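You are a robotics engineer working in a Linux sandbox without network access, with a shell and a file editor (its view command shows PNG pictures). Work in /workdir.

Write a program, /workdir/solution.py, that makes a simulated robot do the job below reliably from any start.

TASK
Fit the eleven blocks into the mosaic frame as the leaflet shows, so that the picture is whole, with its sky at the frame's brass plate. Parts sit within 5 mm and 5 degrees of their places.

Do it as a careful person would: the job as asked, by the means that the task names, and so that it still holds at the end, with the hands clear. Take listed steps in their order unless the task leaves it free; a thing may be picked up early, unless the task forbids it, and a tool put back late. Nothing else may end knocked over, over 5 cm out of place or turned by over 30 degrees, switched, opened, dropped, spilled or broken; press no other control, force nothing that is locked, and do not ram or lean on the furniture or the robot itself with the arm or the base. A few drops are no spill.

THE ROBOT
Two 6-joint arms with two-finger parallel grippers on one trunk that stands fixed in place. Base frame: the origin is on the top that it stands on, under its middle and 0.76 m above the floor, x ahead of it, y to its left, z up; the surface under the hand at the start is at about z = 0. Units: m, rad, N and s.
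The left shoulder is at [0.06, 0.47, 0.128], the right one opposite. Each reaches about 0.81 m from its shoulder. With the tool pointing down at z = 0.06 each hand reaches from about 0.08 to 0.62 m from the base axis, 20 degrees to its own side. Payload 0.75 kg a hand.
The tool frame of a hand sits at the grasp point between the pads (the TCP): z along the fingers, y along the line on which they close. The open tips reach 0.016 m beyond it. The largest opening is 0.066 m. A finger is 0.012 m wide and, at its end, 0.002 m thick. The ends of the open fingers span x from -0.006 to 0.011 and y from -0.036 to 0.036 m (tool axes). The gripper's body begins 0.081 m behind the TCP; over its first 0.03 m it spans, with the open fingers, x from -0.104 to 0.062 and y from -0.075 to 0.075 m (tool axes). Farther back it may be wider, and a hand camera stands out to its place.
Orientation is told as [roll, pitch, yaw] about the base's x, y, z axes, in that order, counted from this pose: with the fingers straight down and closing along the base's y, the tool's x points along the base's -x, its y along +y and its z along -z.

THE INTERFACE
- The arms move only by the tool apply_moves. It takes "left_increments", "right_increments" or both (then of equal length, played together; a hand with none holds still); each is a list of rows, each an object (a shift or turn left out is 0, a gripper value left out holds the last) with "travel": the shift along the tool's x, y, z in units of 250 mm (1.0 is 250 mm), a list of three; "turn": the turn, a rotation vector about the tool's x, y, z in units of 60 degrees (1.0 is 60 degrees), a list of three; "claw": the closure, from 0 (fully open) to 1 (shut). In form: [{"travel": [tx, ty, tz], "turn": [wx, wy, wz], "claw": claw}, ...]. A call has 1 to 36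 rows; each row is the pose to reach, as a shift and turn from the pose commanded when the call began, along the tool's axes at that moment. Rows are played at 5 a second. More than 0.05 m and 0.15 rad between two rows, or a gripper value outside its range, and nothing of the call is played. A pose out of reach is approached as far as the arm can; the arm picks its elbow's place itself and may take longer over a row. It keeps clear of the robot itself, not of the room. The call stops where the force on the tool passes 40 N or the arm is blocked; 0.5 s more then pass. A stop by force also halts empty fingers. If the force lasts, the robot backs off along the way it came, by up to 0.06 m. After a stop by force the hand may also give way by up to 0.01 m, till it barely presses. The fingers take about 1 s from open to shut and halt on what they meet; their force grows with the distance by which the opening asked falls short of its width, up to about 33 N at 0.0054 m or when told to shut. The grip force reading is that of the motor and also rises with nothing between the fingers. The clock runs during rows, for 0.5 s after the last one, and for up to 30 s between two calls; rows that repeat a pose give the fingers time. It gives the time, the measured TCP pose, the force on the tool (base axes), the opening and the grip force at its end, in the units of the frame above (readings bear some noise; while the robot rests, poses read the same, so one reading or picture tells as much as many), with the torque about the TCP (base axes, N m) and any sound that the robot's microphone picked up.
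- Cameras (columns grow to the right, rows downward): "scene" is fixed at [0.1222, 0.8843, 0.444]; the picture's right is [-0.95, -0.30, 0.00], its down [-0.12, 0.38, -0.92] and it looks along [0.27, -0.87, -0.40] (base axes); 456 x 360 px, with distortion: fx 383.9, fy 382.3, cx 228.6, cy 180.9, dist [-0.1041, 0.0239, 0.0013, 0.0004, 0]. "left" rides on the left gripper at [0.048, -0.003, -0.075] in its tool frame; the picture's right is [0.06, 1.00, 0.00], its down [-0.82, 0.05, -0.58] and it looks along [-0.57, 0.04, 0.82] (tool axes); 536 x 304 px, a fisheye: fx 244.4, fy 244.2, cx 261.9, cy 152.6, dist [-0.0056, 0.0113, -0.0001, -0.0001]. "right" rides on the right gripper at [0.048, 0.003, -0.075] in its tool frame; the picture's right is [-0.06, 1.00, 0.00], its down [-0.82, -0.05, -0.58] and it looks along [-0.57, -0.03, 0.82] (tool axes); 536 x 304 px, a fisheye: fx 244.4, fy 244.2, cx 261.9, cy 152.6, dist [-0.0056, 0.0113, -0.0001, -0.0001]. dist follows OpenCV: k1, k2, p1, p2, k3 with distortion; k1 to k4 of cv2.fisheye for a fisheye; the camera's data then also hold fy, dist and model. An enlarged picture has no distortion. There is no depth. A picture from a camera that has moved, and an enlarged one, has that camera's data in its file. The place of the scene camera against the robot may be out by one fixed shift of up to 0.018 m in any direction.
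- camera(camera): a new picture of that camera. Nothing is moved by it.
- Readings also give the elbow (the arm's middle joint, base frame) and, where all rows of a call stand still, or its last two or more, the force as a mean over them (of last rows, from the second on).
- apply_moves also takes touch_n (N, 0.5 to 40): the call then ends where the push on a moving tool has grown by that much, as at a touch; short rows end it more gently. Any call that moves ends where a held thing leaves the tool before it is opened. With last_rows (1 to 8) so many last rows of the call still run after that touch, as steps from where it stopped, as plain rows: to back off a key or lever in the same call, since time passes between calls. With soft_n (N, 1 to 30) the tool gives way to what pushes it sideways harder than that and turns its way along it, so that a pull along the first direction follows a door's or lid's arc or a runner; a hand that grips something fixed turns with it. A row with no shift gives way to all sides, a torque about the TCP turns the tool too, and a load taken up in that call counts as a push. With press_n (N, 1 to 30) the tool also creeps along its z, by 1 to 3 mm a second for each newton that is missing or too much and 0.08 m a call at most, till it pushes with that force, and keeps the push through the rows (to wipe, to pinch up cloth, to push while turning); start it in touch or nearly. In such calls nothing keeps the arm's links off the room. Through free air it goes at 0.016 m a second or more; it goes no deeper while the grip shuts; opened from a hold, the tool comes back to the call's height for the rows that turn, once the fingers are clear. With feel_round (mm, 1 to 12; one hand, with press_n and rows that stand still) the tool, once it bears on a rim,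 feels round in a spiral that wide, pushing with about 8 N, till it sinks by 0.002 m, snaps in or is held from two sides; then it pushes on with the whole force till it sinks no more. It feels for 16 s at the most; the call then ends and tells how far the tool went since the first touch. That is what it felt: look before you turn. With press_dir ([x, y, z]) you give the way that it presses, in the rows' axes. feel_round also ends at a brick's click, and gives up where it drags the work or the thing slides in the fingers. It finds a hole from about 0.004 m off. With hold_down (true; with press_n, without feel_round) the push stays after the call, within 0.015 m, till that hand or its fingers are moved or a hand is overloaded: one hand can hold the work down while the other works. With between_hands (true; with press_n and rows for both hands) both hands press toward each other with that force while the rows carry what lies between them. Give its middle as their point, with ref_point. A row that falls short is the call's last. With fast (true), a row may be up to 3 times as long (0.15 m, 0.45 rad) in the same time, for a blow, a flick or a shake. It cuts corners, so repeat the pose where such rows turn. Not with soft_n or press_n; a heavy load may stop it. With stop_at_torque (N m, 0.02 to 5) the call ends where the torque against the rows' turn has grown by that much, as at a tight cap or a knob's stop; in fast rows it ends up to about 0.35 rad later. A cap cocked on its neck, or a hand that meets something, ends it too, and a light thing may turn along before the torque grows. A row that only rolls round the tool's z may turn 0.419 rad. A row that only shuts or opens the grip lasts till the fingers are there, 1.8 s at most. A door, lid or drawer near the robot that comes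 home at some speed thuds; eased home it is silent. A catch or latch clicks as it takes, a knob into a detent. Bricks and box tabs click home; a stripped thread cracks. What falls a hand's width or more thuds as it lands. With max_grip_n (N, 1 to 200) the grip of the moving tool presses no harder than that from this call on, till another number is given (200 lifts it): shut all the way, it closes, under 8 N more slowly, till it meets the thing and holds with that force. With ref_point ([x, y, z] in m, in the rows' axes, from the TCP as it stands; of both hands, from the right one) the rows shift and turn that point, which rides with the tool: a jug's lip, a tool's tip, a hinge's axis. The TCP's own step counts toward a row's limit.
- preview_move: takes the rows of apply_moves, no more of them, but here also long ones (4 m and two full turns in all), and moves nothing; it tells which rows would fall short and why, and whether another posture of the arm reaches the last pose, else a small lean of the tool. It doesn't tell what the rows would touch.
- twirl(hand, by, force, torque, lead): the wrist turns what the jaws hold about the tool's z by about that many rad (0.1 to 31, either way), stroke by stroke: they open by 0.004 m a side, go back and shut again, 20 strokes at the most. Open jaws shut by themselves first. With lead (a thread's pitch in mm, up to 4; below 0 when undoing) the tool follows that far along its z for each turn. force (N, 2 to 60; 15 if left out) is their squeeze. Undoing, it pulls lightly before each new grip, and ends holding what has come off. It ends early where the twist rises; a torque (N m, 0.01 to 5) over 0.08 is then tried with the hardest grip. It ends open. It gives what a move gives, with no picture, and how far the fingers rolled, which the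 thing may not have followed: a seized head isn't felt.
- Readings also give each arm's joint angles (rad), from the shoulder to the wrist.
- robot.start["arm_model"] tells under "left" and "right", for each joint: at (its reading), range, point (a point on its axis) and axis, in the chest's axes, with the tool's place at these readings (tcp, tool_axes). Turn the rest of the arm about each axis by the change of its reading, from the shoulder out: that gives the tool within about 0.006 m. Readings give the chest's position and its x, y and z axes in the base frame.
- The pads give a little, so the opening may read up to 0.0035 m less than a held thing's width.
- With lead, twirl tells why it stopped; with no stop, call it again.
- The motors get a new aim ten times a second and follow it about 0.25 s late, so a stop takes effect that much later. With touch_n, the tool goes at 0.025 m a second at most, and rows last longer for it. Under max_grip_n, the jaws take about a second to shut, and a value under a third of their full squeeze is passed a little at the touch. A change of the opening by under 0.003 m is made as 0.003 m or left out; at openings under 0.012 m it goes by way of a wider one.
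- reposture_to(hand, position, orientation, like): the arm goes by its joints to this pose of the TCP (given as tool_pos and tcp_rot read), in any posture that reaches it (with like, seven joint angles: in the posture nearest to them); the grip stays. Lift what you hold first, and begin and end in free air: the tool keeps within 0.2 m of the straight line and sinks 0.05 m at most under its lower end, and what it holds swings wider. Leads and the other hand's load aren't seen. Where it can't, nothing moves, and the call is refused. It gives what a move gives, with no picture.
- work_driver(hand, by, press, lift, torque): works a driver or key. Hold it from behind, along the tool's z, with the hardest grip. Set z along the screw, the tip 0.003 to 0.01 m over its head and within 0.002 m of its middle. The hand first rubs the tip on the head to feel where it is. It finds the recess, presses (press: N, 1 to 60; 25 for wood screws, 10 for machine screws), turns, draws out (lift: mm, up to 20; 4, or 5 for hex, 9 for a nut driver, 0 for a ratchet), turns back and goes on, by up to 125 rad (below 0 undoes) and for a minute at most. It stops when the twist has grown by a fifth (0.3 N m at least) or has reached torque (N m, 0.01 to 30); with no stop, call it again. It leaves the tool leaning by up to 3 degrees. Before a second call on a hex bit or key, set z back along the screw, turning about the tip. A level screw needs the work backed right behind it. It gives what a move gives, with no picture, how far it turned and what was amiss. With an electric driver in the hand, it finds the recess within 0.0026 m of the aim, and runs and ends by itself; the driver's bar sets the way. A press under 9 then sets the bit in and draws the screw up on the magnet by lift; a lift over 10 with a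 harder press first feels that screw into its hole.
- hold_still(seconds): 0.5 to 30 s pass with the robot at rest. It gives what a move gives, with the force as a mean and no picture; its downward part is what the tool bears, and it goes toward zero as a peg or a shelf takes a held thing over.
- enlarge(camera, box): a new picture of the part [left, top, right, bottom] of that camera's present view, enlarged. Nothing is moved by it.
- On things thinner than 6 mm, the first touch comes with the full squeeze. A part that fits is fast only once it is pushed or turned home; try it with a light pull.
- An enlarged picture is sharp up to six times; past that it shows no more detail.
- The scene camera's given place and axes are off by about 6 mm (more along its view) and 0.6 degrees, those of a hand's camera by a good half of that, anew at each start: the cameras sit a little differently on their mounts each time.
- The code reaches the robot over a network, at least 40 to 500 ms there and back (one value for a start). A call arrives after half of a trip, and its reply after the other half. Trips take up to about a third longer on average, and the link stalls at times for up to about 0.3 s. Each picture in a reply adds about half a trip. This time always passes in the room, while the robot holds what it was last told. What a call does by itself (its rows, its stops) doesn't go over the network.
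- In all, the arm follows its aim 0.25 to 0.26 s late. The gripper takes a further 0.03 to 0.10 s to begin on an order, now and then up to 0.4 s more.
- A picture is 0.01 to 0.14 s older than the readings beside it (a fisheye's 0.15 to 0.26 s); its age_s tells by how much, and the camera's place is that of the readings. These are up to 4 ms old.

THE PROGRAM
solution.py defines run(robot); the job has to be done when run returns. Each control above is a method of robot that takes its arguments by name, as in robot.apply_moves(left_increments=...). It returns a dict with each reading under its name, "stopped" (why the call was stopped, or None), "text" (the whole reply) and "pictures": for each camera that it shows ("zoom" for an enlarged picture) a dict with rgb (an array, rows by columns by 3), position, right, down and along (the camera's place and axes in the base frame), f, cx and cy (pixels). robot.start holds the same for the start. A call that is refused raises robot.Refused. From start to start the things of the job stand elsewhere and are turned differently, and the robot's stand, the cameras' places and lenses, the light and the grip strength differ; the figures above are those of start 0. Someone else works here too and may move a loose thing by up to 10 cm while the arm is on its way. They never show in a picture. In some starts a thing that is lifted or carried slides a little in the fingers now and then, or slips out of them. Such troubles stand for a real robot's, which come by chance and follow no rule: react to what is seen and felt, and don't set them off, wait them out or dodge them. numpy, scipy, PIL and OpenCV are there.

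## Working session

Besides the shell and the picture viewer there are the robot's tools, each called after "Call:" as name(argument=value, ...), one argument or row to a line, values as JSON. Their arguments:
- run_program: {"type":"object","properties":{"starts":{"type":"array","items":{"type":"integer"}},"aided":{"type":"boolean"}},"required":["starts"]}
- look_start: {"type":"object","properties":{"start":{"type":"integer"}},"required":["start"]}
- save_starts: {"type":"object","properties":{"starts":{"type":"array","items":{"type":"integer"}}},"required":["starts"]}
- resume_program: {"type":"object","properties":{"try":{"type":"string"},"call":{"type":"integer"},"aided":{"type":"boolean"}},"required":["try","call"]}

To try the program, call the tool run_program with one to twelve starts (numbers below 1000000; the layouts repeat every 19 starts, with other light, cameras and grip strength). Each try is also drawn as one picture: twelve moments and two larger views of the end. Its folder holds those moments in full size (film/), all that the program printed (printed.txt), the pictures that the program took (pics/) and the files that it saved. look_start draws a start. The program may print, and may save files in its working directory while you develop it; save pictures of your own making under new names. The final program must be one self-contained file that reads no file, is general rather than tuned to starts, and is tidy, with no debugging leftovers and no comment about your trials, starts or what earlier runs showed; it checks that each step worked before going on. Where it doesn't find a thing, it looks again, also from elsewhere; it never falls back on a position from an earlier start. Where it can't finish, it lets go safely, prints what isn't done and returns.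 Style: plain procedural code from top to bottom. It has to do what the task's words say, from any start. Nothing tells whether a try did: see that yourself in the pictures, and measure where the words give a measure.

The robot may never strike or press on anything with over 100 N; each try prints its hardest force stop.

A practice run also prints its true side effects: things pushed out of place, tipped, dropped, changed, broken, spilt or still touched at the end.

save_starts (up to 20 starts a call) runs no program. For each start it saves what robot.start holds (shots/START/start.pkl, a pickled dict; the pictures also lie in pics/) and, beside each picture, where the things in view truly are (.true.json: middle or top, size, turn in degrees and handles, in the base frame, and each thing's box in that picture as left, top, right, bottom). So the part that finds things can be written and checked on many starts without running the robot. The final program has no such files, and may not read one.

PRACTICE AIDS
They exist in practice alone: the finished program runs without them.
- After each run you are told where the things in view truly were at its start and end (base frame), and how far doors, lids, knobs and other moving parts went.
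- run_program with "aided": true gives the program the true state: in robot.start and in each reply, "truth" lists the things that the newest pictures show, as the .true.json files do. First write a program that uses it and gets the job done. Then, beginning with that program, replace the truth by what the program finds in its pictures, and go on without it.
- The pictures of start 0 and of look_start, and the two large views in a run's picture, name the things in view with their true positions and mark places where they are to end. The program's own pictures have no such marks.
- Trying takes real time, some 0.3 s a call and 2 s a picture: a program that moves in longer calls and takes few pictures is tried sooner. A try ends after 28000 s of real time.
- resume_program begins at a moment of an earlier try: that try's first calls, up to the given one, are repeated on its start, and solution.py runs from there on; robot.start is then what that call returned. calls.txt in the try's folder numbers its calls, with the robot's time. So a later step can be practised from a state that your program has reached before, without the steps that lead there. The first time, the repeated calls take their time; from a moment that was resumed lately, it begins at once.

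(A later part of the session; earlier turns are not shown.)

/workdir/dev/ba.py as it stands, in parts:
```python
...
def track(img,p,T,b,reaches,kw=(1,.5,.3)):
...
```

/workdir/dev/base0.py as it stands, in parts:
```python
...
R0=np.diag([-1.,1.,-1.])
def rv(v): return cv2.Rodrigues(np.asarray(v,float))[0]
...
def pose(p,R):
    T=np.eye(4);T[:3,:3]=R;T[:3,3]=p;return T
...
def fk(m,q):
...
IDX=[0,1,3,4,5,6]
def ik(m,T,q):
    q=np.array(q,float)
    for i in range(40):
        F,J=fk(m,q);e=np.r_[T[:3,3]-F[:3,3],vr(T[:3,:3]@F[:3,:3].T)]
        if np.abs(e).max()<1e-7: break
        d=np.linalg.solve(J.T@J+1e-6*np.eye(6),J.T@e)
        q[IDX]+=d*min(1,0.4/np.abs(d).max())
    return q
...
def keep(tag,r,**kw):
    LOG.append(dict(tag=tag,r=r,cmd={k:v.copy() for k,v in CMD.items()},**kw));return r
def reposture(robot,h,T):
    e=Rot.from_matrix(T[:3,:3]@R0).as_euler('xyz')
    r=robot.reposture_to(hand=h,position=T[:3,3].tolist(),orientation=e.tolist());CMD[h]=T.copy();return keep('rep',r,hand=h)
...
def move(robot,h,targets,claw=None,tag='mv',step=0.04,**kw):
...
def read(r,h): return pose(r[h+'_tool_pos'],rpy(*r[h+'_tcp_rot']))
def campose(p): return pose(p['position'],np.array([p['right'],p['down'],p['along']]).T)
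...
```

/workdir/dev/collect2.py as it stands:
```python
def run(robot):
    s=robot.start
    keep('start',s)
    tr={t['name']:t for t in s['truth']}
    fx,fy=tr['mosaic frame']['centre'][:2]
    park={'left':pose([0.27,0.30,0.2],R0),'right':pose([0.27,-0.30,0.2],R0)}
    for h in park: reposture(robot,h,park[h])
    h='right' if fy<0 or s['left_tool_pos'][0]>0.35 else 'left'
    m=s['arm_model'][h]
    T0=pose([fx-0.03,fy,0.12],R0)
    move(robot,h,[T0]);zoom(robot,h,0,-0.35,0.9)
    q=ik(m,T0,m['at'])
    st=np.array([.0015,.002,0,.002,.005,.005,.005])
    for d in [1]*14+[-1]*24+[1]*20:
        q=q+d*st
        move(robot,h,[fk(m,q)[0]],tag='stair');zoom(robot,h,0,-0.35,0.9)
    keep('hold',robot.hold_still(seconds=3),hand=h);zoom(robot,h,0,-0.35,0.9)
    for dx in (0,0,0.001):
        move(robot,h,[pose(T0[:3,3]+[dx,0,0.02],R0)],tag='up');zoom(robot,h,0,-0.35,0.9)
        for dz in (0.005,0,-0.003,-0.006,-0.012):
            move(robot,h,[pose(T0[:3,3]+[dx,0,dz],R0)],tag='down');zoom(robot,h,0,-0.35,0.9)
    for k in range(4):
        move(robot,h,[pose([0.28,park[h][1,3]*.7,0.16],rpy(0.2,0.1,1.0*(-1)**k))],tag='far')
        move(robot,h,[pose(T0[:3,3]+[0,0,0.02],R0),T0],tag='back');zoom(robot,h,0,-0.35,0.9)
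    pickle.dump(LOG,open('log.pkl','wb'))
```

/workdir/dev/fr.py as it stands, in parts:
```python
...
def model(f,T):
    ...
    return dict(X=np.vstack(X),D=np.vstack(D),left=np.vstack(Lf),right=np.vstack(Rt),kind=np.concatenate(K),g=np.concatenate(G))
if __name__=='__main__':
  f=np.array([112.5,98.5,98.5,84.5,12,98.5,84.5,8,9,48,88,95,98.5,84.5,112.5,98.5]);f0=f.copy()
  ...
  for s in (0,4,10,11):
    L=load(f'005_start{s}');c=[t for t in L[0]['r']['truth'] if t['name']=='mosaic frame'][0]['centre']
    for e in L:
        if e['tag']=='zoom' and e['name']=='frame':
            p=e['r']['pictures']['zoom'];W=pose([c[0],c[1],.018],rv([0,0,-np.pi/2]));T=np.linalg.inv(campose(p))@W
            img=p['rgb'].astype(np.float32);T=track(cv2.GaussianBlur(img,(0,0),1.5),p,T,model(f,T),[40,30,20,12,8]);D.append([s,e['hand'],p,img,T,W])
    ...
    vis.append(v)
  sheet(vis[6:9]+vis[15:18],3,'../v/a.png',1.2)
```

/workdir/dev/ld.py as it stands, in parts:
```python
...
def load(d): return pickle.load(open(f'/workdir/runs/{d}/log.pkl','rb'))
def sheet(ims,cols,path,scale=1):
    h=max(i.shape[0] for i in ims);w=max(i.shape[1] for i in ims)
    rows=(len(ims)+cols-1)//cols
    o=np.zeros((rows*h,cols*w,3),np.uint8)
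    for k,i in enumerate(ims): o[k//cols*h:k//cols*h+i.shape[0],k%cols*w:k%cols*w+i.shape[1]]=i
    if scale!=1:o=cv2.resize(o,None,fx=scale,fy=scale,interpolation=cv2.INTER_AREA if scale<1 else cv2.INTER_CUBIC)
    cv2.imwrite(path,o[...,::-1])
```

```bash
cd /workdir/dev; cat > an2.py <<'EOF'
from fr import *
f=np.array([112.5,98.35,98.28,84.59,8.9,98.79,84.73,8.,9.14,50.01,87.78,96.,98.09,84.,112.5,98.5])
def plot(curves,w=600,h=300,title=''):
    im=np.full((h,w,3),255,np.uint8);lo=min(c.min() for c in curves);hi=max(c.max() for c in curves)
    for c,col in zip(curves,((0,0,0),(255,0,0),(0,0,255),(0,160,0))):
        p=np.c_[np.linspace(10,w-10,len(c)),h-10-(c-lo)/(hi-lo)*(h-30)]
        cv2.polylines(im,[np.int32(p)],False,col,1,cv2.LINE_AA)
        for a in p:cv2.circle(im,tuple(np.int32(a)),2,col,-1)
    cv2.putText(im,f'{title} {lo:.1f}..{hi:.1f}',(10,14),0,.5,(0,0,0),1);return im
if __name__=='__main__':
  vis=[];ALL={}
  for s in (0,4,11):
    L=load(f'006_start{s}');S=L[0]['r'];c=[t for t in S['truth'] if t['name']=='mosaic frame'][0]['centre']
    W=pose([c[0],c[1],.019],rv([0,0,-np.pi/2]));E=np.eye(4);rows=[]
    for i,e in enumerate(L):
        if e['tag']!='zoom':continue
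        h=e['hand'];m=S['arm_model'][h];p=e['r']['pictures']['zoom'];r=L[i-1]['r']
        HC=np.linalg.inv(read(S,h))@campose(S['pictures'][h])
        T=np.linalg.inv(campose(p))@E@W;img=p['rgb'].astype(np.float32)
        T=track(cv2.GaussianBlur(img,(0,0),1.5),p,T,model(f,T),[40,30,20,12,8] if not rows else [20,12,8]);T=track(img,p,T,model(f,T),[5,3,3])
        E=campose(p)@T@np.linalg.inv(W)
        true=W@np.linalg.inv(T)@np.linalg.inv(HC);rd=campose(p)@np.linalg.inv(HC);q0=r[h+'_joint angles']
        rows.append((L[i-1]['tag'],e['cmd'][h],rd,true,ik(m,e['cmd'][h],q0),ik(m,rd,q0),ik(m,true,q0),np.array(q0),read(r,h),r[h+'_wrist_force']))
    ALL[s]=rows
    for j in IDX: vis.append(plot([np.array([r[4][j]-rows[0][4][j] for r in rows[:60]])*1000,np.array([r[5][j]-rows[0][4][j] for r in rows[:60]])*1000,np.array([r[6][j]-rows[0][6][j]+rows[0][5][j]-rows[0][4][j] for r in rows[:60]])*1000],title=f'{s} {h} j{j}'))
    for r in rows[58:]: print(s,r[0],((r[1][:3,3]-rows[0][1][:3,3])*1000).round(1),'read-cmd',((r[2][:3,3]-r[1][:3,3])*1000).round(1),'true-cmd',((r[3][:3,3]-r[1][:3,3])*1000).round(1),'q',((r[5]-r[4])[IDX]*1000).round(1),'true-read',((r[6]-r[5])[IDX]*1000).round(0)) if s!=11 else 0
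  pickle.dump(ALL,open('an2.pkl','wb'))
  sheet([vis[k*6+j] for j in range(6) for k in range(3)],3,'../v/a.png')
EOF
python3 an2.py
```

```text
0 stair [-22.7  -4.2 -15.7] read-cmd [ 2.  -1.3 -6.1] true-cmd [  5.7  -2.5 -12.5] q [ -3.8   5.6  10.7  -2.2 -10.9  -5.9] true-read [ -1.   4.  14. -16. -20. -57.]
0 hold [-22.7  -4.2 -15.7] read-cmd [ 1.8 -1.5 -6.7] true-cmd [  4.8  -2.6 -13.3] q [-4.   7.8  8.8 -1.3 -8.  -6.4] true-read [ -1.   2.  18. -13. -22. -56.]
0 up [ 0.  0. 20.] read-cmd [ -1.2  -3.9 -22.6] true-cmd [  0.7  -5.4 -30.8] q [-3.3 25.3 30.7  4.6 -8.9  2. ] true-read [ -0.   5.  18. -11. -16. -54.]
0 down [0. 0. 5.] read-cmd [ -0.1  -2.2 -16.9] true-cmd [  3.6  -2.6 -21.5] q [-3.5 27.7  7.   4.6  1.   1.5] true-read [ -2.   6.   5. -12. -12. -55.]
0 down [0. 0. 0.] read-cmd [  0.5  -1.5 -14.8] true-cmd [  3.8  -2.3 -20.8] q [-3.8 28.2 -0.9  4.5  4.2  1.4] true-read [ -2.   6.   9. -12. -15. -55.]
0 down [ 0.  0. -3.] read-cmd [  0.3  -1.3 -12.7] true-cmd [  3.9  -2.  -18.9] q [-3.3 27.3 -6.4  4.3  9.2  1.6] true-read [ -2.   7.   8. -12. -15. -55.]
0 down [ 0.  0. -6.] read-cmd [  0.  -1. -12.] true-cmd [  3.7  -1.8 -18.3] q [-2.4 26.4 -7.4  4.   9.3  1.8] true-read [ -2.   7.   8. -12. -16. -56.]
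0 down [  0.   0. -12.] read-cmd [ 0.4 -0.1 -9.8] true-cmd [  4.   -1.  -15.6] q [ -2.3  25.9 -13.9   4.2  11.3   1.9] true-read [ -2.   8.   5. -12. -12. -56.]
0 up [ 0.  0. 20.] read-cmd [ -1.   -1.9 -16.6] true-cmd [  2.6  -3.1 -26.8] q [-1.7 23.6 13.4  4.  -1.3  2.4] true-read [ -2.   6.  23. -12. -27. -56.]
0 down [0. 0. 5.] read-cmd [ -2.8  -1.5 -15.9] true-cmd [  1.4  -1.7 -19.1] q [ 1.9 26.3  6.3  3.9  5.5  5.2] true-read [ -3.   6.  -1. -12.  -9. -56.]
0 down [0. 0. 0.] read-cmd [ -2.8  -1.  -14.8] true-cmd [  0.8  -1.9 -20.8] q [ 2.3 26.3  2.4  3.9  6.6  5.3] true-read [ -2.   6.   8. -12. -14. -56.]
0 down [ 0.  0. -3.] read-cmd [ -2.7  -0.5 -13.3] true-cmd [  1.   -1.5 -19.6] q [ 2.5 25.2 -0.6  3.9  7.4  5.5] true-read [ -3.   8.   7. -12. -13. -56.]
0 down [ 0.  0. -6.] read-cmd [ -2.2  -1.1 -13.4] true-cmd [  1.1  -1.7 -19.7] q [ 1.2 25.   0.1  3.9  7.5  4.3] true-read [ -1.   8.   7. -12. -14. -55.]
0 down [  0.   0. -12.] read-cmd [ -2.5  -1.4 -14.2] true-cmd [  1.2  -2.2 -19.9] q [ 1.4 24.   4.7  4.1  4.   4.5] true-read [ -2.   8.   5. -12. -13. -56.]
0 up [ 1.  0. 20.] read-cmd [ -2.1  -1.5 -14.1] true-cmd [  0.8  -2.9 -24.4] q [ 0.7 19.2 12.9  3.8  0.2  4.1] true-read [ -1.   5.  25. -12. -25. -55.]
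0 down [1. 0. 5.] read-cmd [-1.3  0.1 -9.6] true-cmd [  2.4  -0.8 -14.4] q [ 0.9 22.5 -8.5  3.7 10.1  4.5] true-read [ -2.   5.   7. -12. -12. -56.]
0 down [1. 0. 0.] read-cmd [ -1.1  -0.2 -10.8] true-cmd [  2.4  -0.9 -15.8] q [ 0.4 22.8 -4.9  3.5  7.1  3.5] true-read [ -2.   6.   6. -12. -13. -55.]
0 down [ 1.  0. -3.] read-cmd [-1.2  0.3 -9.1] true-cmd [  2.7  -0.3 -14.1] q [  0.8  22.9 -10.6   3.9  10.5   4.2] true-read [ -2.   6.   6. -12. -14. -56.]
0 down [ 1.  0. -6.] read-cmd [ -1.6  -0.6 -10.4] true-cmd [  2.2  -1.3 -16.3] q [ 0.7 21.9 -4.4  3.6  9.   3.9] true-read [ -2.   7.   7. -12. -15. -56.]
0 down [  1.   0. -12.] read-cmd [ -1.6  -0.5 -10.3] true-cmd [  2.2  -1.3 -15.3] q [ 0.9 20.9 -3.2  3.5  6.8  4.1] true-read [ -2.   8.   2. -12. -10. -56.]
0 back [0. 0. 0.] read-cmd [-0.9 -1.1 -3.3] true-cmd [ 2.4 -2.5 -8.2] q [-2.4  4.5  2.9  7.8  3.8 -4.6] true-read [ -2.   5.   8. -12. -10. -56.]
0 back [0. 0. 0.] read-cmd [ 0.  -0.5 -4.1] true-cmd [  3.3  -2.1 -10.2] q [-3.2 12.1 -8.   7.3  9.6  1.4] true-read [ -2.   6.  10. -12. -12. -55.]
0 back [0. 0. 0.] read-cmd [-1.5 -0.3 -7.1] true-cmd [  2.   -1.1 -11.6] q [-0.4  8.5  8.3  6.7 -4.  -5.1] true-read [ -2.   6.   4. -12. -10. -56.]
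0 back [0. 0. 0.] read-cmd [-0.7 -0.8 -2.8] true-cmd [ 2.3 -2.3 -8.6] q [-1.5  8.6 -6.   5.4 10.7  3.5] true-read [ -2.   6.   9. -12. -10. -55.]
4 stair [-22.7   4.2 -15.7] read-cmd [ 1.4  1.8 -6.8] true-cmd [ 4.5  6.  -8.4] q [-3.8  9.   7.1 -0.6 -4.  -5.6] true-read [-10.   8.  -7.   3.  18.   5.]
4 hold [-22.7   4.2 -15.7] read-cmd [ 1.1  1.8 -7.2] true-cmd [ 4.1  6.1 -8.9] q [-3.4 10.1  6.7 -0.3 -3.1 -5.4] true-read [-11.   7.  -6.   4.  18.   5.]
4 up [ 0.  0. 20.] read-cmd [ -1.2   2.2 -17.7] true-cmd [ -0.6   5.6 -21.3] q [-1.  24.1 16.   2.6 -2.2  1.9] true-read [-6.  8. -2.  5. 15.  6.]
4 down [0. 0. 5.] read-cmd [ -1.3   2.  -19. ] true-cmd [  1.7   5.6 -17.8] q [-0.8 27.3 14.5  2.6 -4.4  2.2] true-read [-10.   8. -17.   4.  26.   6.]
4 down [0. 0. 0.] read-cmd [ -1.1   1.7 -17.8] true-cmd [  1.6   5.7 -19.5] q [-0.8 27.9  9.7  2.9 -2.2  2.2] true-read [-10.   7.  -7.   4.  18.   6.]
4 down [ 0.  0. -3.] read-cmd [ -0.8   1.5 -16.6] true-cmd [  1.7   5.6 -18.3] q [-0.9 27.7  5.8  2.4 -0.5  2. ] true-read [-10.   7.  -7.   5.  18.   6.]
4 down [ 0.  0. -6.] read-cmd [ -0.9   1.4 -15. ] true-cmd [  1.9   5.4 -17. ] q [-0.8 26.5  2.8  2.5  2.3  2.4] true-read [-10.   8.  -8.   4.  18.   6.]
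4 down [  0.   0. -12.] read-cmd [ -0.7   1.2 -13.7] true-cmd [  2.    5.2 -15.3] q [-1.  25.7 -0.3  2.6  3.8  2.1] true-read [-10.   7.  -8.   4.  18.   6.]
4 up [ 0.  0. 20.] read-cmd [ -1.6   2.7 -19.6] true-cmd [  0.9   7.1 -23.5] q [-0.7 23.7 23.3  2.4 -5.9  2.5] true-read [-10.   6.   2.   4.  11.   5.]
4 down [0. 0. 5.] read-cmd [ -0.7   0.9 -14.2] true-cmd [  1.9   5.4 -15.2] q [-0.7 25.2  2.3  2.6  2.3  2.4] true-read [-10.   8. -10.   4.  23.   6.]
4 down [0. 0. 0.] read-cmd [ -0.8   1.2 -15.2] true-cmd [  1.9   5.5 -17. ] q [-0.7 27.2  2.2  2.3  2.7  2.3] true-read [-10.   7.  -5.   4.  17.   6.]
4 down [ 0.  0. -3.] read-cmd [ -0.6   1.1 -13.8] true-cmd [  2.    5.2 -16. ] q [-0.9 26.4 -1.1  2.5  5.   2. ] true-read [-10.   6.  -4.   4.  15.   6.]
4 down [ 0.  0. -6.] read-cmd [ -0.4   0.7 -13.3] true-cmd [  2.2   4.9 -15. ] q [-0.9 26.  -2.3  2.4  4.   2.5] true-read [-10.   7.  -6.   4.  17.   6.]
4 down [  0.   0. -12.] read-cmd [ -0.7   1.4 -14.8] true-cmd [  2.1   5.  -14.7] q [-1.  26.1  2.7  2.2  1.1  1.9] true-read [ -9.   6. -11.   4.  20.   6.]
4 up [ 1.  0. 20.] read-cmd [ -1.9   1.3 -15.8] true-cmd [  0.8   5.4 -22.4] q [ 1.2 19.5 18.   2.1 -6.1  4.3] true-read [-10.   7.  10.   4.   2.   6.]
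4 down [1. 0. 5.] read-cmd [ -0.9  -0.6 -10.3] true-cmd [  1.8   3.7 -10.3] q [ 1.  23.1 -7.1  2.7  5.7  4. ] true-read [-10.   7. -13.   3.  24.   6.]
4 down [1. 0. 0.] read-cmd [ -1.1   0.1 -10.9] true-cmd [  1.7   3.9 -11.9] q [ 0.8 22.5 -4.   2.2  5.5  4.1] true-read [-10.   8. -10.   4.  19.   6.]
4 down [ 1.  0. -3.] read-cmd [ -1.4   0.4 -11.8] true-cmd [  1.5   4.4 -13.6] q [ 1.2 22.7 -1.2  2.   4.6  4.3] true-read [-10.   8.  -8.   4.  17.   6.]
4 down [ 1.  0. -6.] read-cmd [ -1.3   0.7 -12.5] true-cmd [  1.6   4.1 -12.9] q [ 0.7 21.8  2.7  2.3  1.4  4.1] true-read [ -9.   8. -14.   4.  21.   6.]
4 down [  1.   0. -12.] read-cmd [ -1.6   1.1 -13. ] true-cmd [  1.2   5.  -14.3] q [ 0.8 22.   4.2  2.   1.4  4.3] true-read [-10.   7.  -8.   5.  18.   6.]
4 back [0. 0. 0.] read-cmd [-0.3 -0.1 -4.4] true-cmd [ 1.7  4.6 -4.6] q [ 0.3  8.6 -0.7  0.6  0.8  3.8] true-read [-9.  5. -8.  4. 23.  9.]
4 back [0. 0. 0.] read-cmd [-0.3  3.  -5.1] true-cmd [ 2.5  7.  -5.6] q [-0.7  1.4 14.8 -4.  -1.4 -4.3] true-read [-10.   6.  -8.   4.  19.   5.]
4 back [0. 0. 0.] read-cmd [-0.7  1.  -3.2] true-cmd [ 1.5  5.6 -3.4] q [-0.2  6.8 -1.5  1.1  7.1  3.4] true-read [-9.  6. -9.  4. 24.  6.]
4 back [0. 0. 0.] read-cmd [ 1.6  0.4 -4.1] true-cmd [ 3.9  5.2 -4.6] q [ -1.6  14.3 -12.   -3.3   9.1  -2.7] true-read [-9.  5. -8.  3. 23.  6.]
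```

View /workdir/v/a.png

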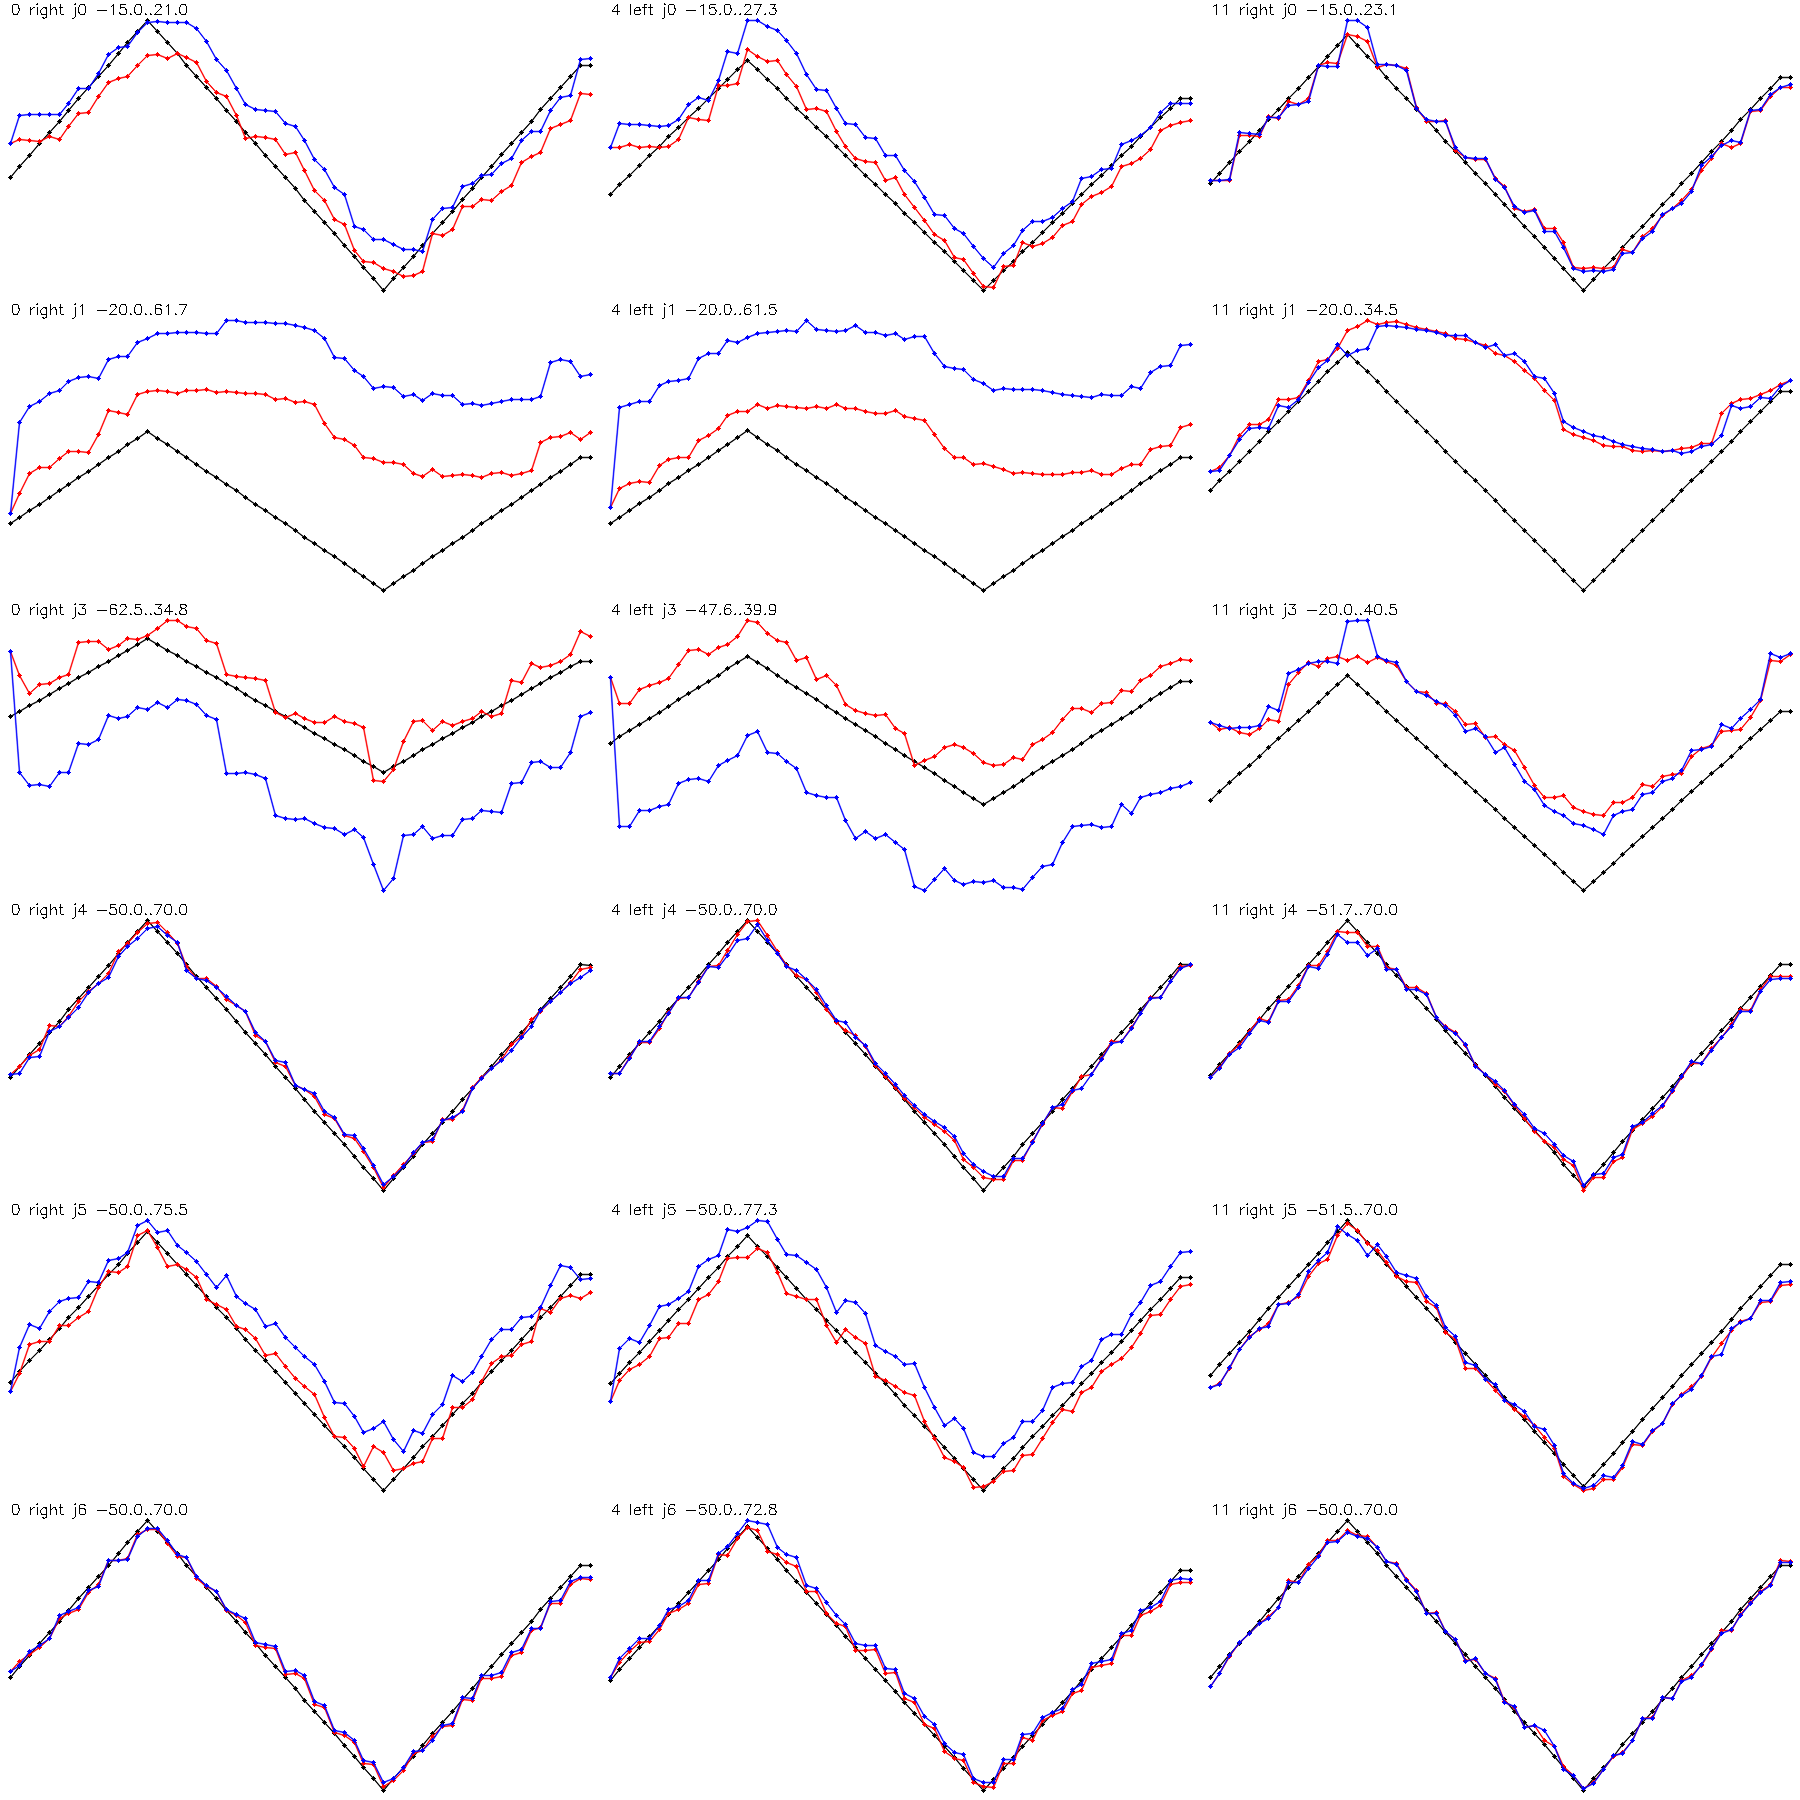

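```bash
cd /workdir/dev
cat > collect3.py <<'EOF'
def run(robot):
    s=robot.start
    keep('start',s)
    park={'left':pose([0.27,0.30,0.2],R0),'right':pose([0.27,-0.30,0.2],R0)}
    for h in park: reposture(robot,h,park[h])
    h='right'
    m=s['arm_model'][h]
    T0=pose([0.31,-0.05,0.085],R0)
    at=lambda x,y,z:pose(T0[:3,3]+np.array([x,y,z])/1000,R0)
    move(robot,h,[at(0,0,30),T0],tag='go')
    for k in range(10): move(robot,h,[T0],tag='zero')
    q0=ik(m,T0,m['at'])
    for j,st in ((0,.0005),(1,.002),(3,.002),(5,.002)):
        q=q0.copy()
        for d in [1]*12+[-1]*24+[1]*12:
            q[j]+=d*st
            move(robot,h,[fk(m,q)[0]],tag=f'j{j}')
    for k in range(8):
        move(robot,h,[at(0,0,25)]*2,tag='upA');move(robot,h,[T0]*3,tag='A')
    for k in range(8):
        move(robot,h,[at(0,0,25)]*2+[at(0,0,z) for z in range(24,-1,-2)]+[T0]*2,tag='B')
    move(robot,h,[at(0,0,45)]*2,tag='up')
    for z in range(44,-8,-1): move(robot,h,[at(0,0,z)],tag='slow')
    for k in range(8):
        move(robot,h,[fk(m,q0+np.array([.01,.03,0,.03,.02,.02,.02])*(-.72)**i)[0] for i in range(8)]+[T0]*2,tag='C')
    for k in range(8):
        move(robot,h,[fk(m,q0-np.array([.015,.04,0,.04,.02,.02,.02])*i)[0] for i in (1,1,.75,.5,.25,0,0,0)],tag='D')
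    pickle.dump(LOG,open('log.pkl','wb'))
EOF
cat base0.py collect3.py > ../solution.py
```

```text
(no output)
```

Call:
run_program(
  starts=[2,14],
)

```text
start 2: the program ran to its end; ended at 307 s after 298 calls; force stops 0; side effects: none; picture: runs/007_start2/film.png
truly, at the start (base frame, m): square mosaic block middle [0.289, -0.426, 0.019], turned -66.0 degrees; short mosaic block middle [0.409, -0.42, 0.019], turned 73.0 degrees; middling mosaic block middle [0.398, -0.349, 0.019], turned 65.0 degrees; corner mosaic block middle [0.21, -0.325, 0.016], turned -163.0 degrees; hook mosaic block middle [0.295, -0.208, 0.019], turned 93.0 degrees; tee mosaic block middle [0.408, 0.135, 0.019], turned 89.0 degrees; notched mosaic block middle [0.292, 0.223, 0.019], turned -88.0 degrees; thick mosaic block middle [0.408, -0.235, 0.019], turned 91.0 degrees; long mosaic block middle [0.315, 0.3, 0.019], turned 1.0 degrees; zigzag mosaic block middle [0.292, 0.135, 0.019], turned -92.0 degrees; boot mosaic block middle [0.408, 0.223, 0.019], turned 90.0 degrees; drying box door middle [0.501, -0.276, 0.127], turned to 0.0 degrees (shut 0.0, open 110.0); mosaic leaflet middle [0.555, 0.13, 0.143], turned -90.0 degrees; mosaic frame middle [0.35, -0.05, 0.021], turned -90.0 degrees; mosaic work board middle [0.35, -0.05, 0.008], turned -90.0 degrees; drying box knob middle [0.494, -0.454, 0.08], turned to -35.0 degrees (shut -35.0, open 35.0)
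truly, at the end (base frame, m): square mosaic block middle [0.289, -0.426, 0.019], turned -66.0 degrees; short mosaic block middle [0.409, -0.42, 0.019], turned 73.0 degrees; middling mosaic block middle [0.398, -0.349, 0.019], turned 65.0 degrees; corner mosaic block middle [0.21, -0.325, 0.016], turned -163.0 degrees; hook mosaic block middle [0.295, -0.208, 0.019], turned 93.0 degrees; tee mosaic block middle [0.408, 0.135, 0.019], turned 89.0 degrees; notched mosaic block middle [0.292, 0.223, 0.019], turned -88.0 degrees; thick mosaic block middle [0.408, -0.235, 0.019], turned 91.0 degrees; long mosaic block middle [0.315, 0.3, 0.019], turned 1.0 degrees; zigzag mosaic block middle [0.292, 0.135, 0.019], turned -92.0 degrees; boot mosaic block middle [0.408, 0.223, 0.019], turned 90.0 degrees; mosaic frame middle [0.35, -0.05, 0.021], turned -90.0 degrees; mosaic work board middle [0.35, -0.05, 0.008], turned -90.0 degrees; paint cup middle [0.42, 0.4, 0.03], turned -90.0 degrees; mosaic leaflet middle [0.555, 0.13, 0.143], turned -90.0 degrees; drying box door middle [0.501, -0.276, 0.127], turned to 0.0 degrees (shut 0.0, open 110.0)
truly, parts that move: drying box door turns from 0 (shut) to 110 (open) degrees: 0 at the start, 0 to 0 on the way, 0 at the end; drying box knob turns from -35 (shut) to 35 (open) degrees: -35 at the start, -35 to -35 on the way, -35 at the end

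start 14: the program ran to its end; ended at 323 s after 298 calls; force stops 0; side effects: none; picture: runs/007_start14/film.png
truly, at the start (base frame, m): square mosaic block middle [0.22, -0.425, 0.017], turned 45.0 degrees; short mosaic block middle [0.319, -0.427, 0.019], turned 46.0 degrees; middling mosaic block middle [0.472, -0.379, 0.019], turned -161.0 degrees; corner mosaic block middle [0.273, -0.33, 0.019], turned 33.0 degrees; hook mosaic block middle [0.292, -0.235, 0.019], turned -89.0 degrees; tee mosaic block middle [0.395, 0.129, 0.019], turned 61.0 degrees; notched mosaic block middle [0.305, 0.25, 0.019], turned -171.0 degrees; thick mosaic block middle [0.436, -0.238, 0.019], turned 103.0 degrees; long mosaic block middle [0.314, 0.345, 0.019], turned 166.0 degrees; zigzag mosaic block middle [0.283, 0.136, 0.019], turned -2.0 degrees; boot mosaic block middle [0.408, 0.223, 0.019], turned 90.0 degrees; drying box door middle [0.501, -0.276, 0.127], turned to -0.0 degrees (shut 0.0, open 110.0); mosaic leaflet middle [0.555, 0.13, 0.143], turned -90.0 degrees; mosaic frame middle [0.35, -0.05, 0.021], turned -90.0 degrees; mosaic work board middle [0.35, -0.05, 0.008], turned -90.0 degrees; paint cup middle [0.42, 0.4, 0.03], turned -90.0 degrees
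truly, at the end (base frame, m): square mosaic block middle [0.22, -0.425, 0.017], turned 45.0 degrees; short mosaic block middle [0.319, -0.427, 0.019], turned 46.0 degrees; middling mosaic block middle [0.472, -0.379, 0.019], turned -161.0 degrees; corner mosaic block middle [0.273, -0.33, 0.019], turned 33.0 degrees; hook mosaic block middle [0.292, -0.235, 0.019], turned -89.0 degrees; tee mosaic block middle [0.395, 0.129, 0.019], turned 61.0 degrees; notched mosaic block middle [0.305, 0.25, 0.019], turned -171.0 degrees; thick mosaic block middle [0.436, -0.238, 0.019], turned 103.0 degrees; long mosaic block middle [0.314, 0.345, 0.019], turned 166.0 degrees; zigzag mosaic block middle [0.283, 0.136, 0.019], turned -2.0 degrees; boot mosaic block middle [0.408, 0.223, 0.019], turned 90.0 degrees; mosaic frame middle [0.35, -0.05, 0.021], turned -90.0 degrees; mosaic work board middle [0.35, -0.05, 0.008], turned -90.0 degrees; paint cup middle [0.42, 0.4, 0.03], turned -90.0 degrees; mosaic leaflet middle [0.555, 0.13, 0.143], turned -90.0 degrees; drying box door middle [0.501, -0.276, 0.127], turned to -0.0 degrees (shut 0.0, open 110.0)
truly, parts that move: drying box door turns from 0 (shut) to 110 (open) degrees: -0 at the start, -0 to -0 on the way, -0 at the end
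```

```bash
cd /workdir/dev; cat > an3.py <<'EOF'
from an2 import *
vis=[]
for s in (2,14):
    L=load(f'007_start{s}');S=L[0]['r'];h='right';m=S['arm_model'][h];G={}
    for e in L[3:]:
        r=e['r'];q=np.array(r[h+'_joint angles']);G.setdefault(e['tag'],[]).append(np.r_[ik(m,e['cmd'][h],q),q,e['cmd'][h][:3,3],r[h+'_tool_pos'],r['t'],r[h+'_wrist_force']]*1000)
    G={k:np.array(v) for k,v in G.items()}
    for j in (0,1,3,5):
        g=G[f'j{j}'];vis.append(plot([g[:,j]-g[0,j],g[:,7+j]-g[0,j]]+[g[:,7+k]-g[:,k] for k in {0:(),1:(3,5),3:(1,5),5:(1,3)}[j]],title=f'{s} j{j}'))
    g=G['slow'];vis.append(plot([g[:,7+k]-g[:,k] for k in (0,1,3,5)],title='slow joint err'));vis.append(plot([g[:,17+k]-g[:,14+k] for k in range(3)],title='slow xyz err'))
    for k in ('zero','A','B','C','D'):
        g=G[k];print(s,k,'dt',np.diff(g[:,20]).mean());print(np.c_[g[:,17:20]-g[:,14:17],(g[:,7:14]-g[:,:7])[:,IDX]].round(1))
sheet(vis,3,'../v/a.png')
EOF
python3 an3.py
```

```text
2 zero dt 822.2222222222222
[[-0.6 -0.8 -3.9  1.1  7.3 -0.1 -0.7  3.7 -3. ]
 [-0.7 -0.9 -4.1  1.1  7.3 -0.1 -0.7  3.7 -3. ]
 [-0.7 -1.  -4.3  1.1  7.3 -0.1 -0.7  3.7 -3. ]
 [-0.9 -0.9 -4.2  1.1  7.3 -0.1 -0.7  3.7 -3. ]
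 [-0.9 -0.9 -4.4  1.1  7.3  1.9 -0.7  3.7 -3. ]
 [-0.9 -1.  -4.6  1.1  7.3  1.9  1.3  3.7 -3. ]
 [-1.  -1.2 -4.8  1.1  9.3  1.9  1.3  3.7 -3. ]
 [-1.  -1.2 -5.   1.1  9.3  1.9  1.3  3.7 -3. ]
 [-1.  -1.3 -5.1  1.1  9.3  1.9  1.3  3.7 -3. ]
 [-1.1 -1.3 -5.3  1.1  9.3  2.9  1.3  3.7 -3. ]]
2 A dt 2242.8571428571427
[[-2.4 -0.6 -4.3  3.1  7.3  2.9 -0.7  2.7  2. ]
 [-2.3 -0.8 -2.7  3.1  6.3 -2.1 -0.7  9.7  2. ]
 [-1.9 -0.3 -3.3  3.1  6.3 -0.1 -0.7  3.7  2. ]
 [-2.  -3.3 -6.2  1.1  6.3  9.9 -0.7  2.7  0. ]
 [-0.7 -1.  -3.1  1.1  6.3 -0.1 -0.7  5.7  0. ]
 [ 0.4 -1.5 -2.9 -2.9  7.3 -2.1 -0.7  5.7 -3. ]
 [ 0.9 -1.7 -4.  -3.9  9.3 -2.1 -0.7  3.7 -5. ]
 [ 0.   0.3 -3.7 -0.9 13.3 -9.1 -0.7  7.7  0. ]]
2 B dt 4028.5714285714284
[[-0.8 -1.  -5.3  1.1 11.3 -2.1 -0.7  5.7  0. ]
 [-1.2 -1.5 -5.7  1.1 11.3 -0.1 -0.7  5.7  0. ]
 [-0.8 -0.5 -4.3  1.1 11.3 -4.1 -0.7  5.7  0. ]
 [-0.9 -0.7 -5.2  1.1 11.3 -0.1 -0.7  2.7  0. ]
 [-0.7 -0.6 -3.9  1.1 11.3 -4.1 -0.7  7.7  0. ]
 [-0.6 -0.1 -3.1  1.1  9.3 -5.1 -0.7  9.7  0. ]
 [-0.6 -0.1 -3.5  1.1  9.3 -5.1 -0.7  7.7  0. ]
 [-1.2 -1.  -5.2  1.1  9.3  1.9 -0.7  3.7  0. ]]
2 C dt 2814.285714285714
[[ -2.   -1.7 -12.7   1.1  21.3   8.9   1.3  -4.3   2. ]
 [ -4.5  -4.1 -12.4   4.1  14.3  18.9  -2.7  -1.3   5. ]
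 [ -0.5  -1.9 -10.3  -0.9  18.3   4.9   1.3  -4.3  -3. ]
 [ -1.5  -2.  -14.6   1.1  28.3   2.9  -2.7   0.7   5. ]
 [ -2.4  -3.1 -12.    1.1  18.3   9.9  -0.7   0.7   4. ]
 [ -3.7  -2.5 -13.5   4.1  21.3   8.9  -0.7   0.7   4. ]
 [ -1.8  -2.8  -9.5  -0.9  13.3   9.9   2.3  -1.3  -2. ]
 [ -3.2  -2.8 -13.7   3.1  23.3   9.9   1.3   0.7   4. ]]
2 D dt 2242.8571428571427
[[ 1.9 -0.8 -3.  -2.9  6.3 -0.1 -3.7 -3.3 -5. ]
 [ 1.1  0.  -3.5 -0.9 11.3 -7.1 -2.7  3.7  0. ]
 [ 1.2 -1.5 -3.4 -2.9  2.3  6.9 -3.7 -8.3  0. ]
 [ 0.9 -0.9 -4.2 -2.9  9.3 -2.1 -2.7  2.7 -2. ]
 [ 2.3 -0.8 -2.8 -2.9  4.3  2.9 -3.7 -6.3 -2. ]
 [ 1.7 -2.1 -3.9 -3.9  2.3  8.9 -2.7 -8.3 -5. ]
 [ 1.8 -0.3 -4.3 -2.9  9.3 -2.1 -2.7 -3.3  2. ]
 [ 2.2 -0.6 -2.8 -2.9  4.3  1.9 -3.7 -6.3 -3. ]]
14 zero dt 866.6666666666666
[[-1.6 -1.7 -4.2  1.1  6.3  5.1 -0.8  3.7 -4.8]
 [-1.6 -1.8 -4.4  1.1  6.3  5.1 -0.8  3.7 -4.8]
 [-1.7 -1.9 -4.6  1.1  6.3  5.1 -0.8  2.7 -4.8]
 [-1.7 -1.9 -4.7  1.1  6.3  7.1 -0.8  2.7 -4.8]
 [-1.7 -2.2 -4.8  1.1  6.3  7.1 -0.8  2.7 -4.8]
 [-1.7 -2.3 -5.   1.1  6.3  7.1 -0.8  2.7 -4.8]
 [-1.8 -2.3 -5.1  1.1  6.3  7.1 -0.8  2.7 -4.8]
 [-1.8 -2.4 -5.3  1.1  6.3  7.1 -0.8  2.7 -4.8]
 [-1.8 -2.4 -5.5  1.1  6.3  7.1 -0.8  2.7 -4.8]
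 [-1.8 -2.4 -5.6  1.1  6.3  9.1 -0.8  2.7 -4.8]]
14 A dt 2342.8571428571427
[[-1.9 -0.7 -5.   3.1 11.3 -1.9  1.2  7.7  4.2]
 [-1.5 -0.3 -3.8  3.1  9.3 -3.9  1.2  7.7  4.2]
 [-1.9 -0.6 -5.1  3.1  9.3  2.1  1.2  2.7  4.2]
 [-1.3 -0.8 -4.9  1.1  9.3  2.1  1.2  3.7  4.2]
 [-0.7 -1.6 -4.4 -0.9  9.3  0.1  1.2  7.7  2.2]
 [-0.8 -2.1 -4.7 -0.9  7.3  2.1 -0.8  5.7  2.2]
 [-0.5 -1.1 -3.8 -0.9  7.3  0.1 -0.8  3.7  2.2]
 [-1.  -2.9 -6.4 -0.9  7.3  9.1 -0.8  0.7  2.2]]
14 B dt 4071.4285714285716
[[-0.8 -2.1 -5.1 -0.9  7.3  5.1 -0.8  2.7  2.2]
 [-0.9 -1.4 -4.2 -0.9  7.3  2.1 -0.8  3.7  2.2]
 [-0.7 -1.  -3.7 -0.9  7.3 -1.9 -0.8  5.7  2.2]
 [-1.4 -1.2 -4.3  1.1  7.3  3.1 -0.8  3.7  2.2]
 [-1.6 -1.9 -4.2  1.1  7.3  3.1 -0.8  5.7  2.2]
 [-0.5 -1.  -2.9  1.1  7.3 -1.9 -0.8  5.7  2.2]
 [-1.  -1.2 -3.7  1.1  7.3  0.1 -0.8  5.7  2.2]
 [-1.  -1.2 -3.9  1.1  7.3  0.1 -0.8  3.7  2.2]]
14 C dt 2914.285714285714
[[ -1.8  -4.5 -13.9  -2.9  20.3  16.1  -0.8  -3.3  -2.8]
 [ -0.6  -4.3 -12.6  -3.9  18.3  14.1   1.2  -3.3  -4.8]
 [ -2.2  -2.2 -10.9   3.1  16.3  10.1  -0.8  -3.3   5.2]
 [ -1.4  -2.9 -11.   -0.9  20.3   3.1   1.2   5.7  -1.8]
 [ -0.8  -2.4 -14.1  -0.9  27.3   3.1  -2.8   0.7   0.2]
 [ -1.9  -2.4 -12.8   1.1  23.3   5.1  -0.8   3.7   2.2]
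 [ -2.4  -2.  -12.3   3.1  20.3  10.1  -0.8  -4.3   4.2]
 [ -3.3  -1.4 -10.9   3.1  18.3   7.1   1.2  -1.3   4.2]]
14 D dt 2271.4285714285716
[[ 1.  -1.1 -2.5 -2.9  2.3  5.1 -2.8 -6.3  0.2]
 [ 1.7 -2.2 -3.2 -3.9  4.3  5.1 -2.8 -3.3 -2.8]
 [ 1.3 -0.5 -3.5 -2.9  7.3 -1.9 -2.8 -1.3  0.2]
 [ 0.9 -1.8 -2.9 -2.9  0.3 10.1 -2.8 -8.3 -1.8]
 [ 1.1 -0.8 -1.7 -2.9  2.3  2.1 -2.8 -1.3 -2.8]
 [ 1.2  0.2 -3.5 -2.9  7.3 -1.9  1.2 -4.3 -1.8]
 [-0.7 -2.9 -4.5 -0.9  4.3  7.1 -0.8  2.7  0.2]
 [ 1.5 -0.8 -4.2 -2.9 11.3 -3.9 -2.8  2.7 -2.8]]
```

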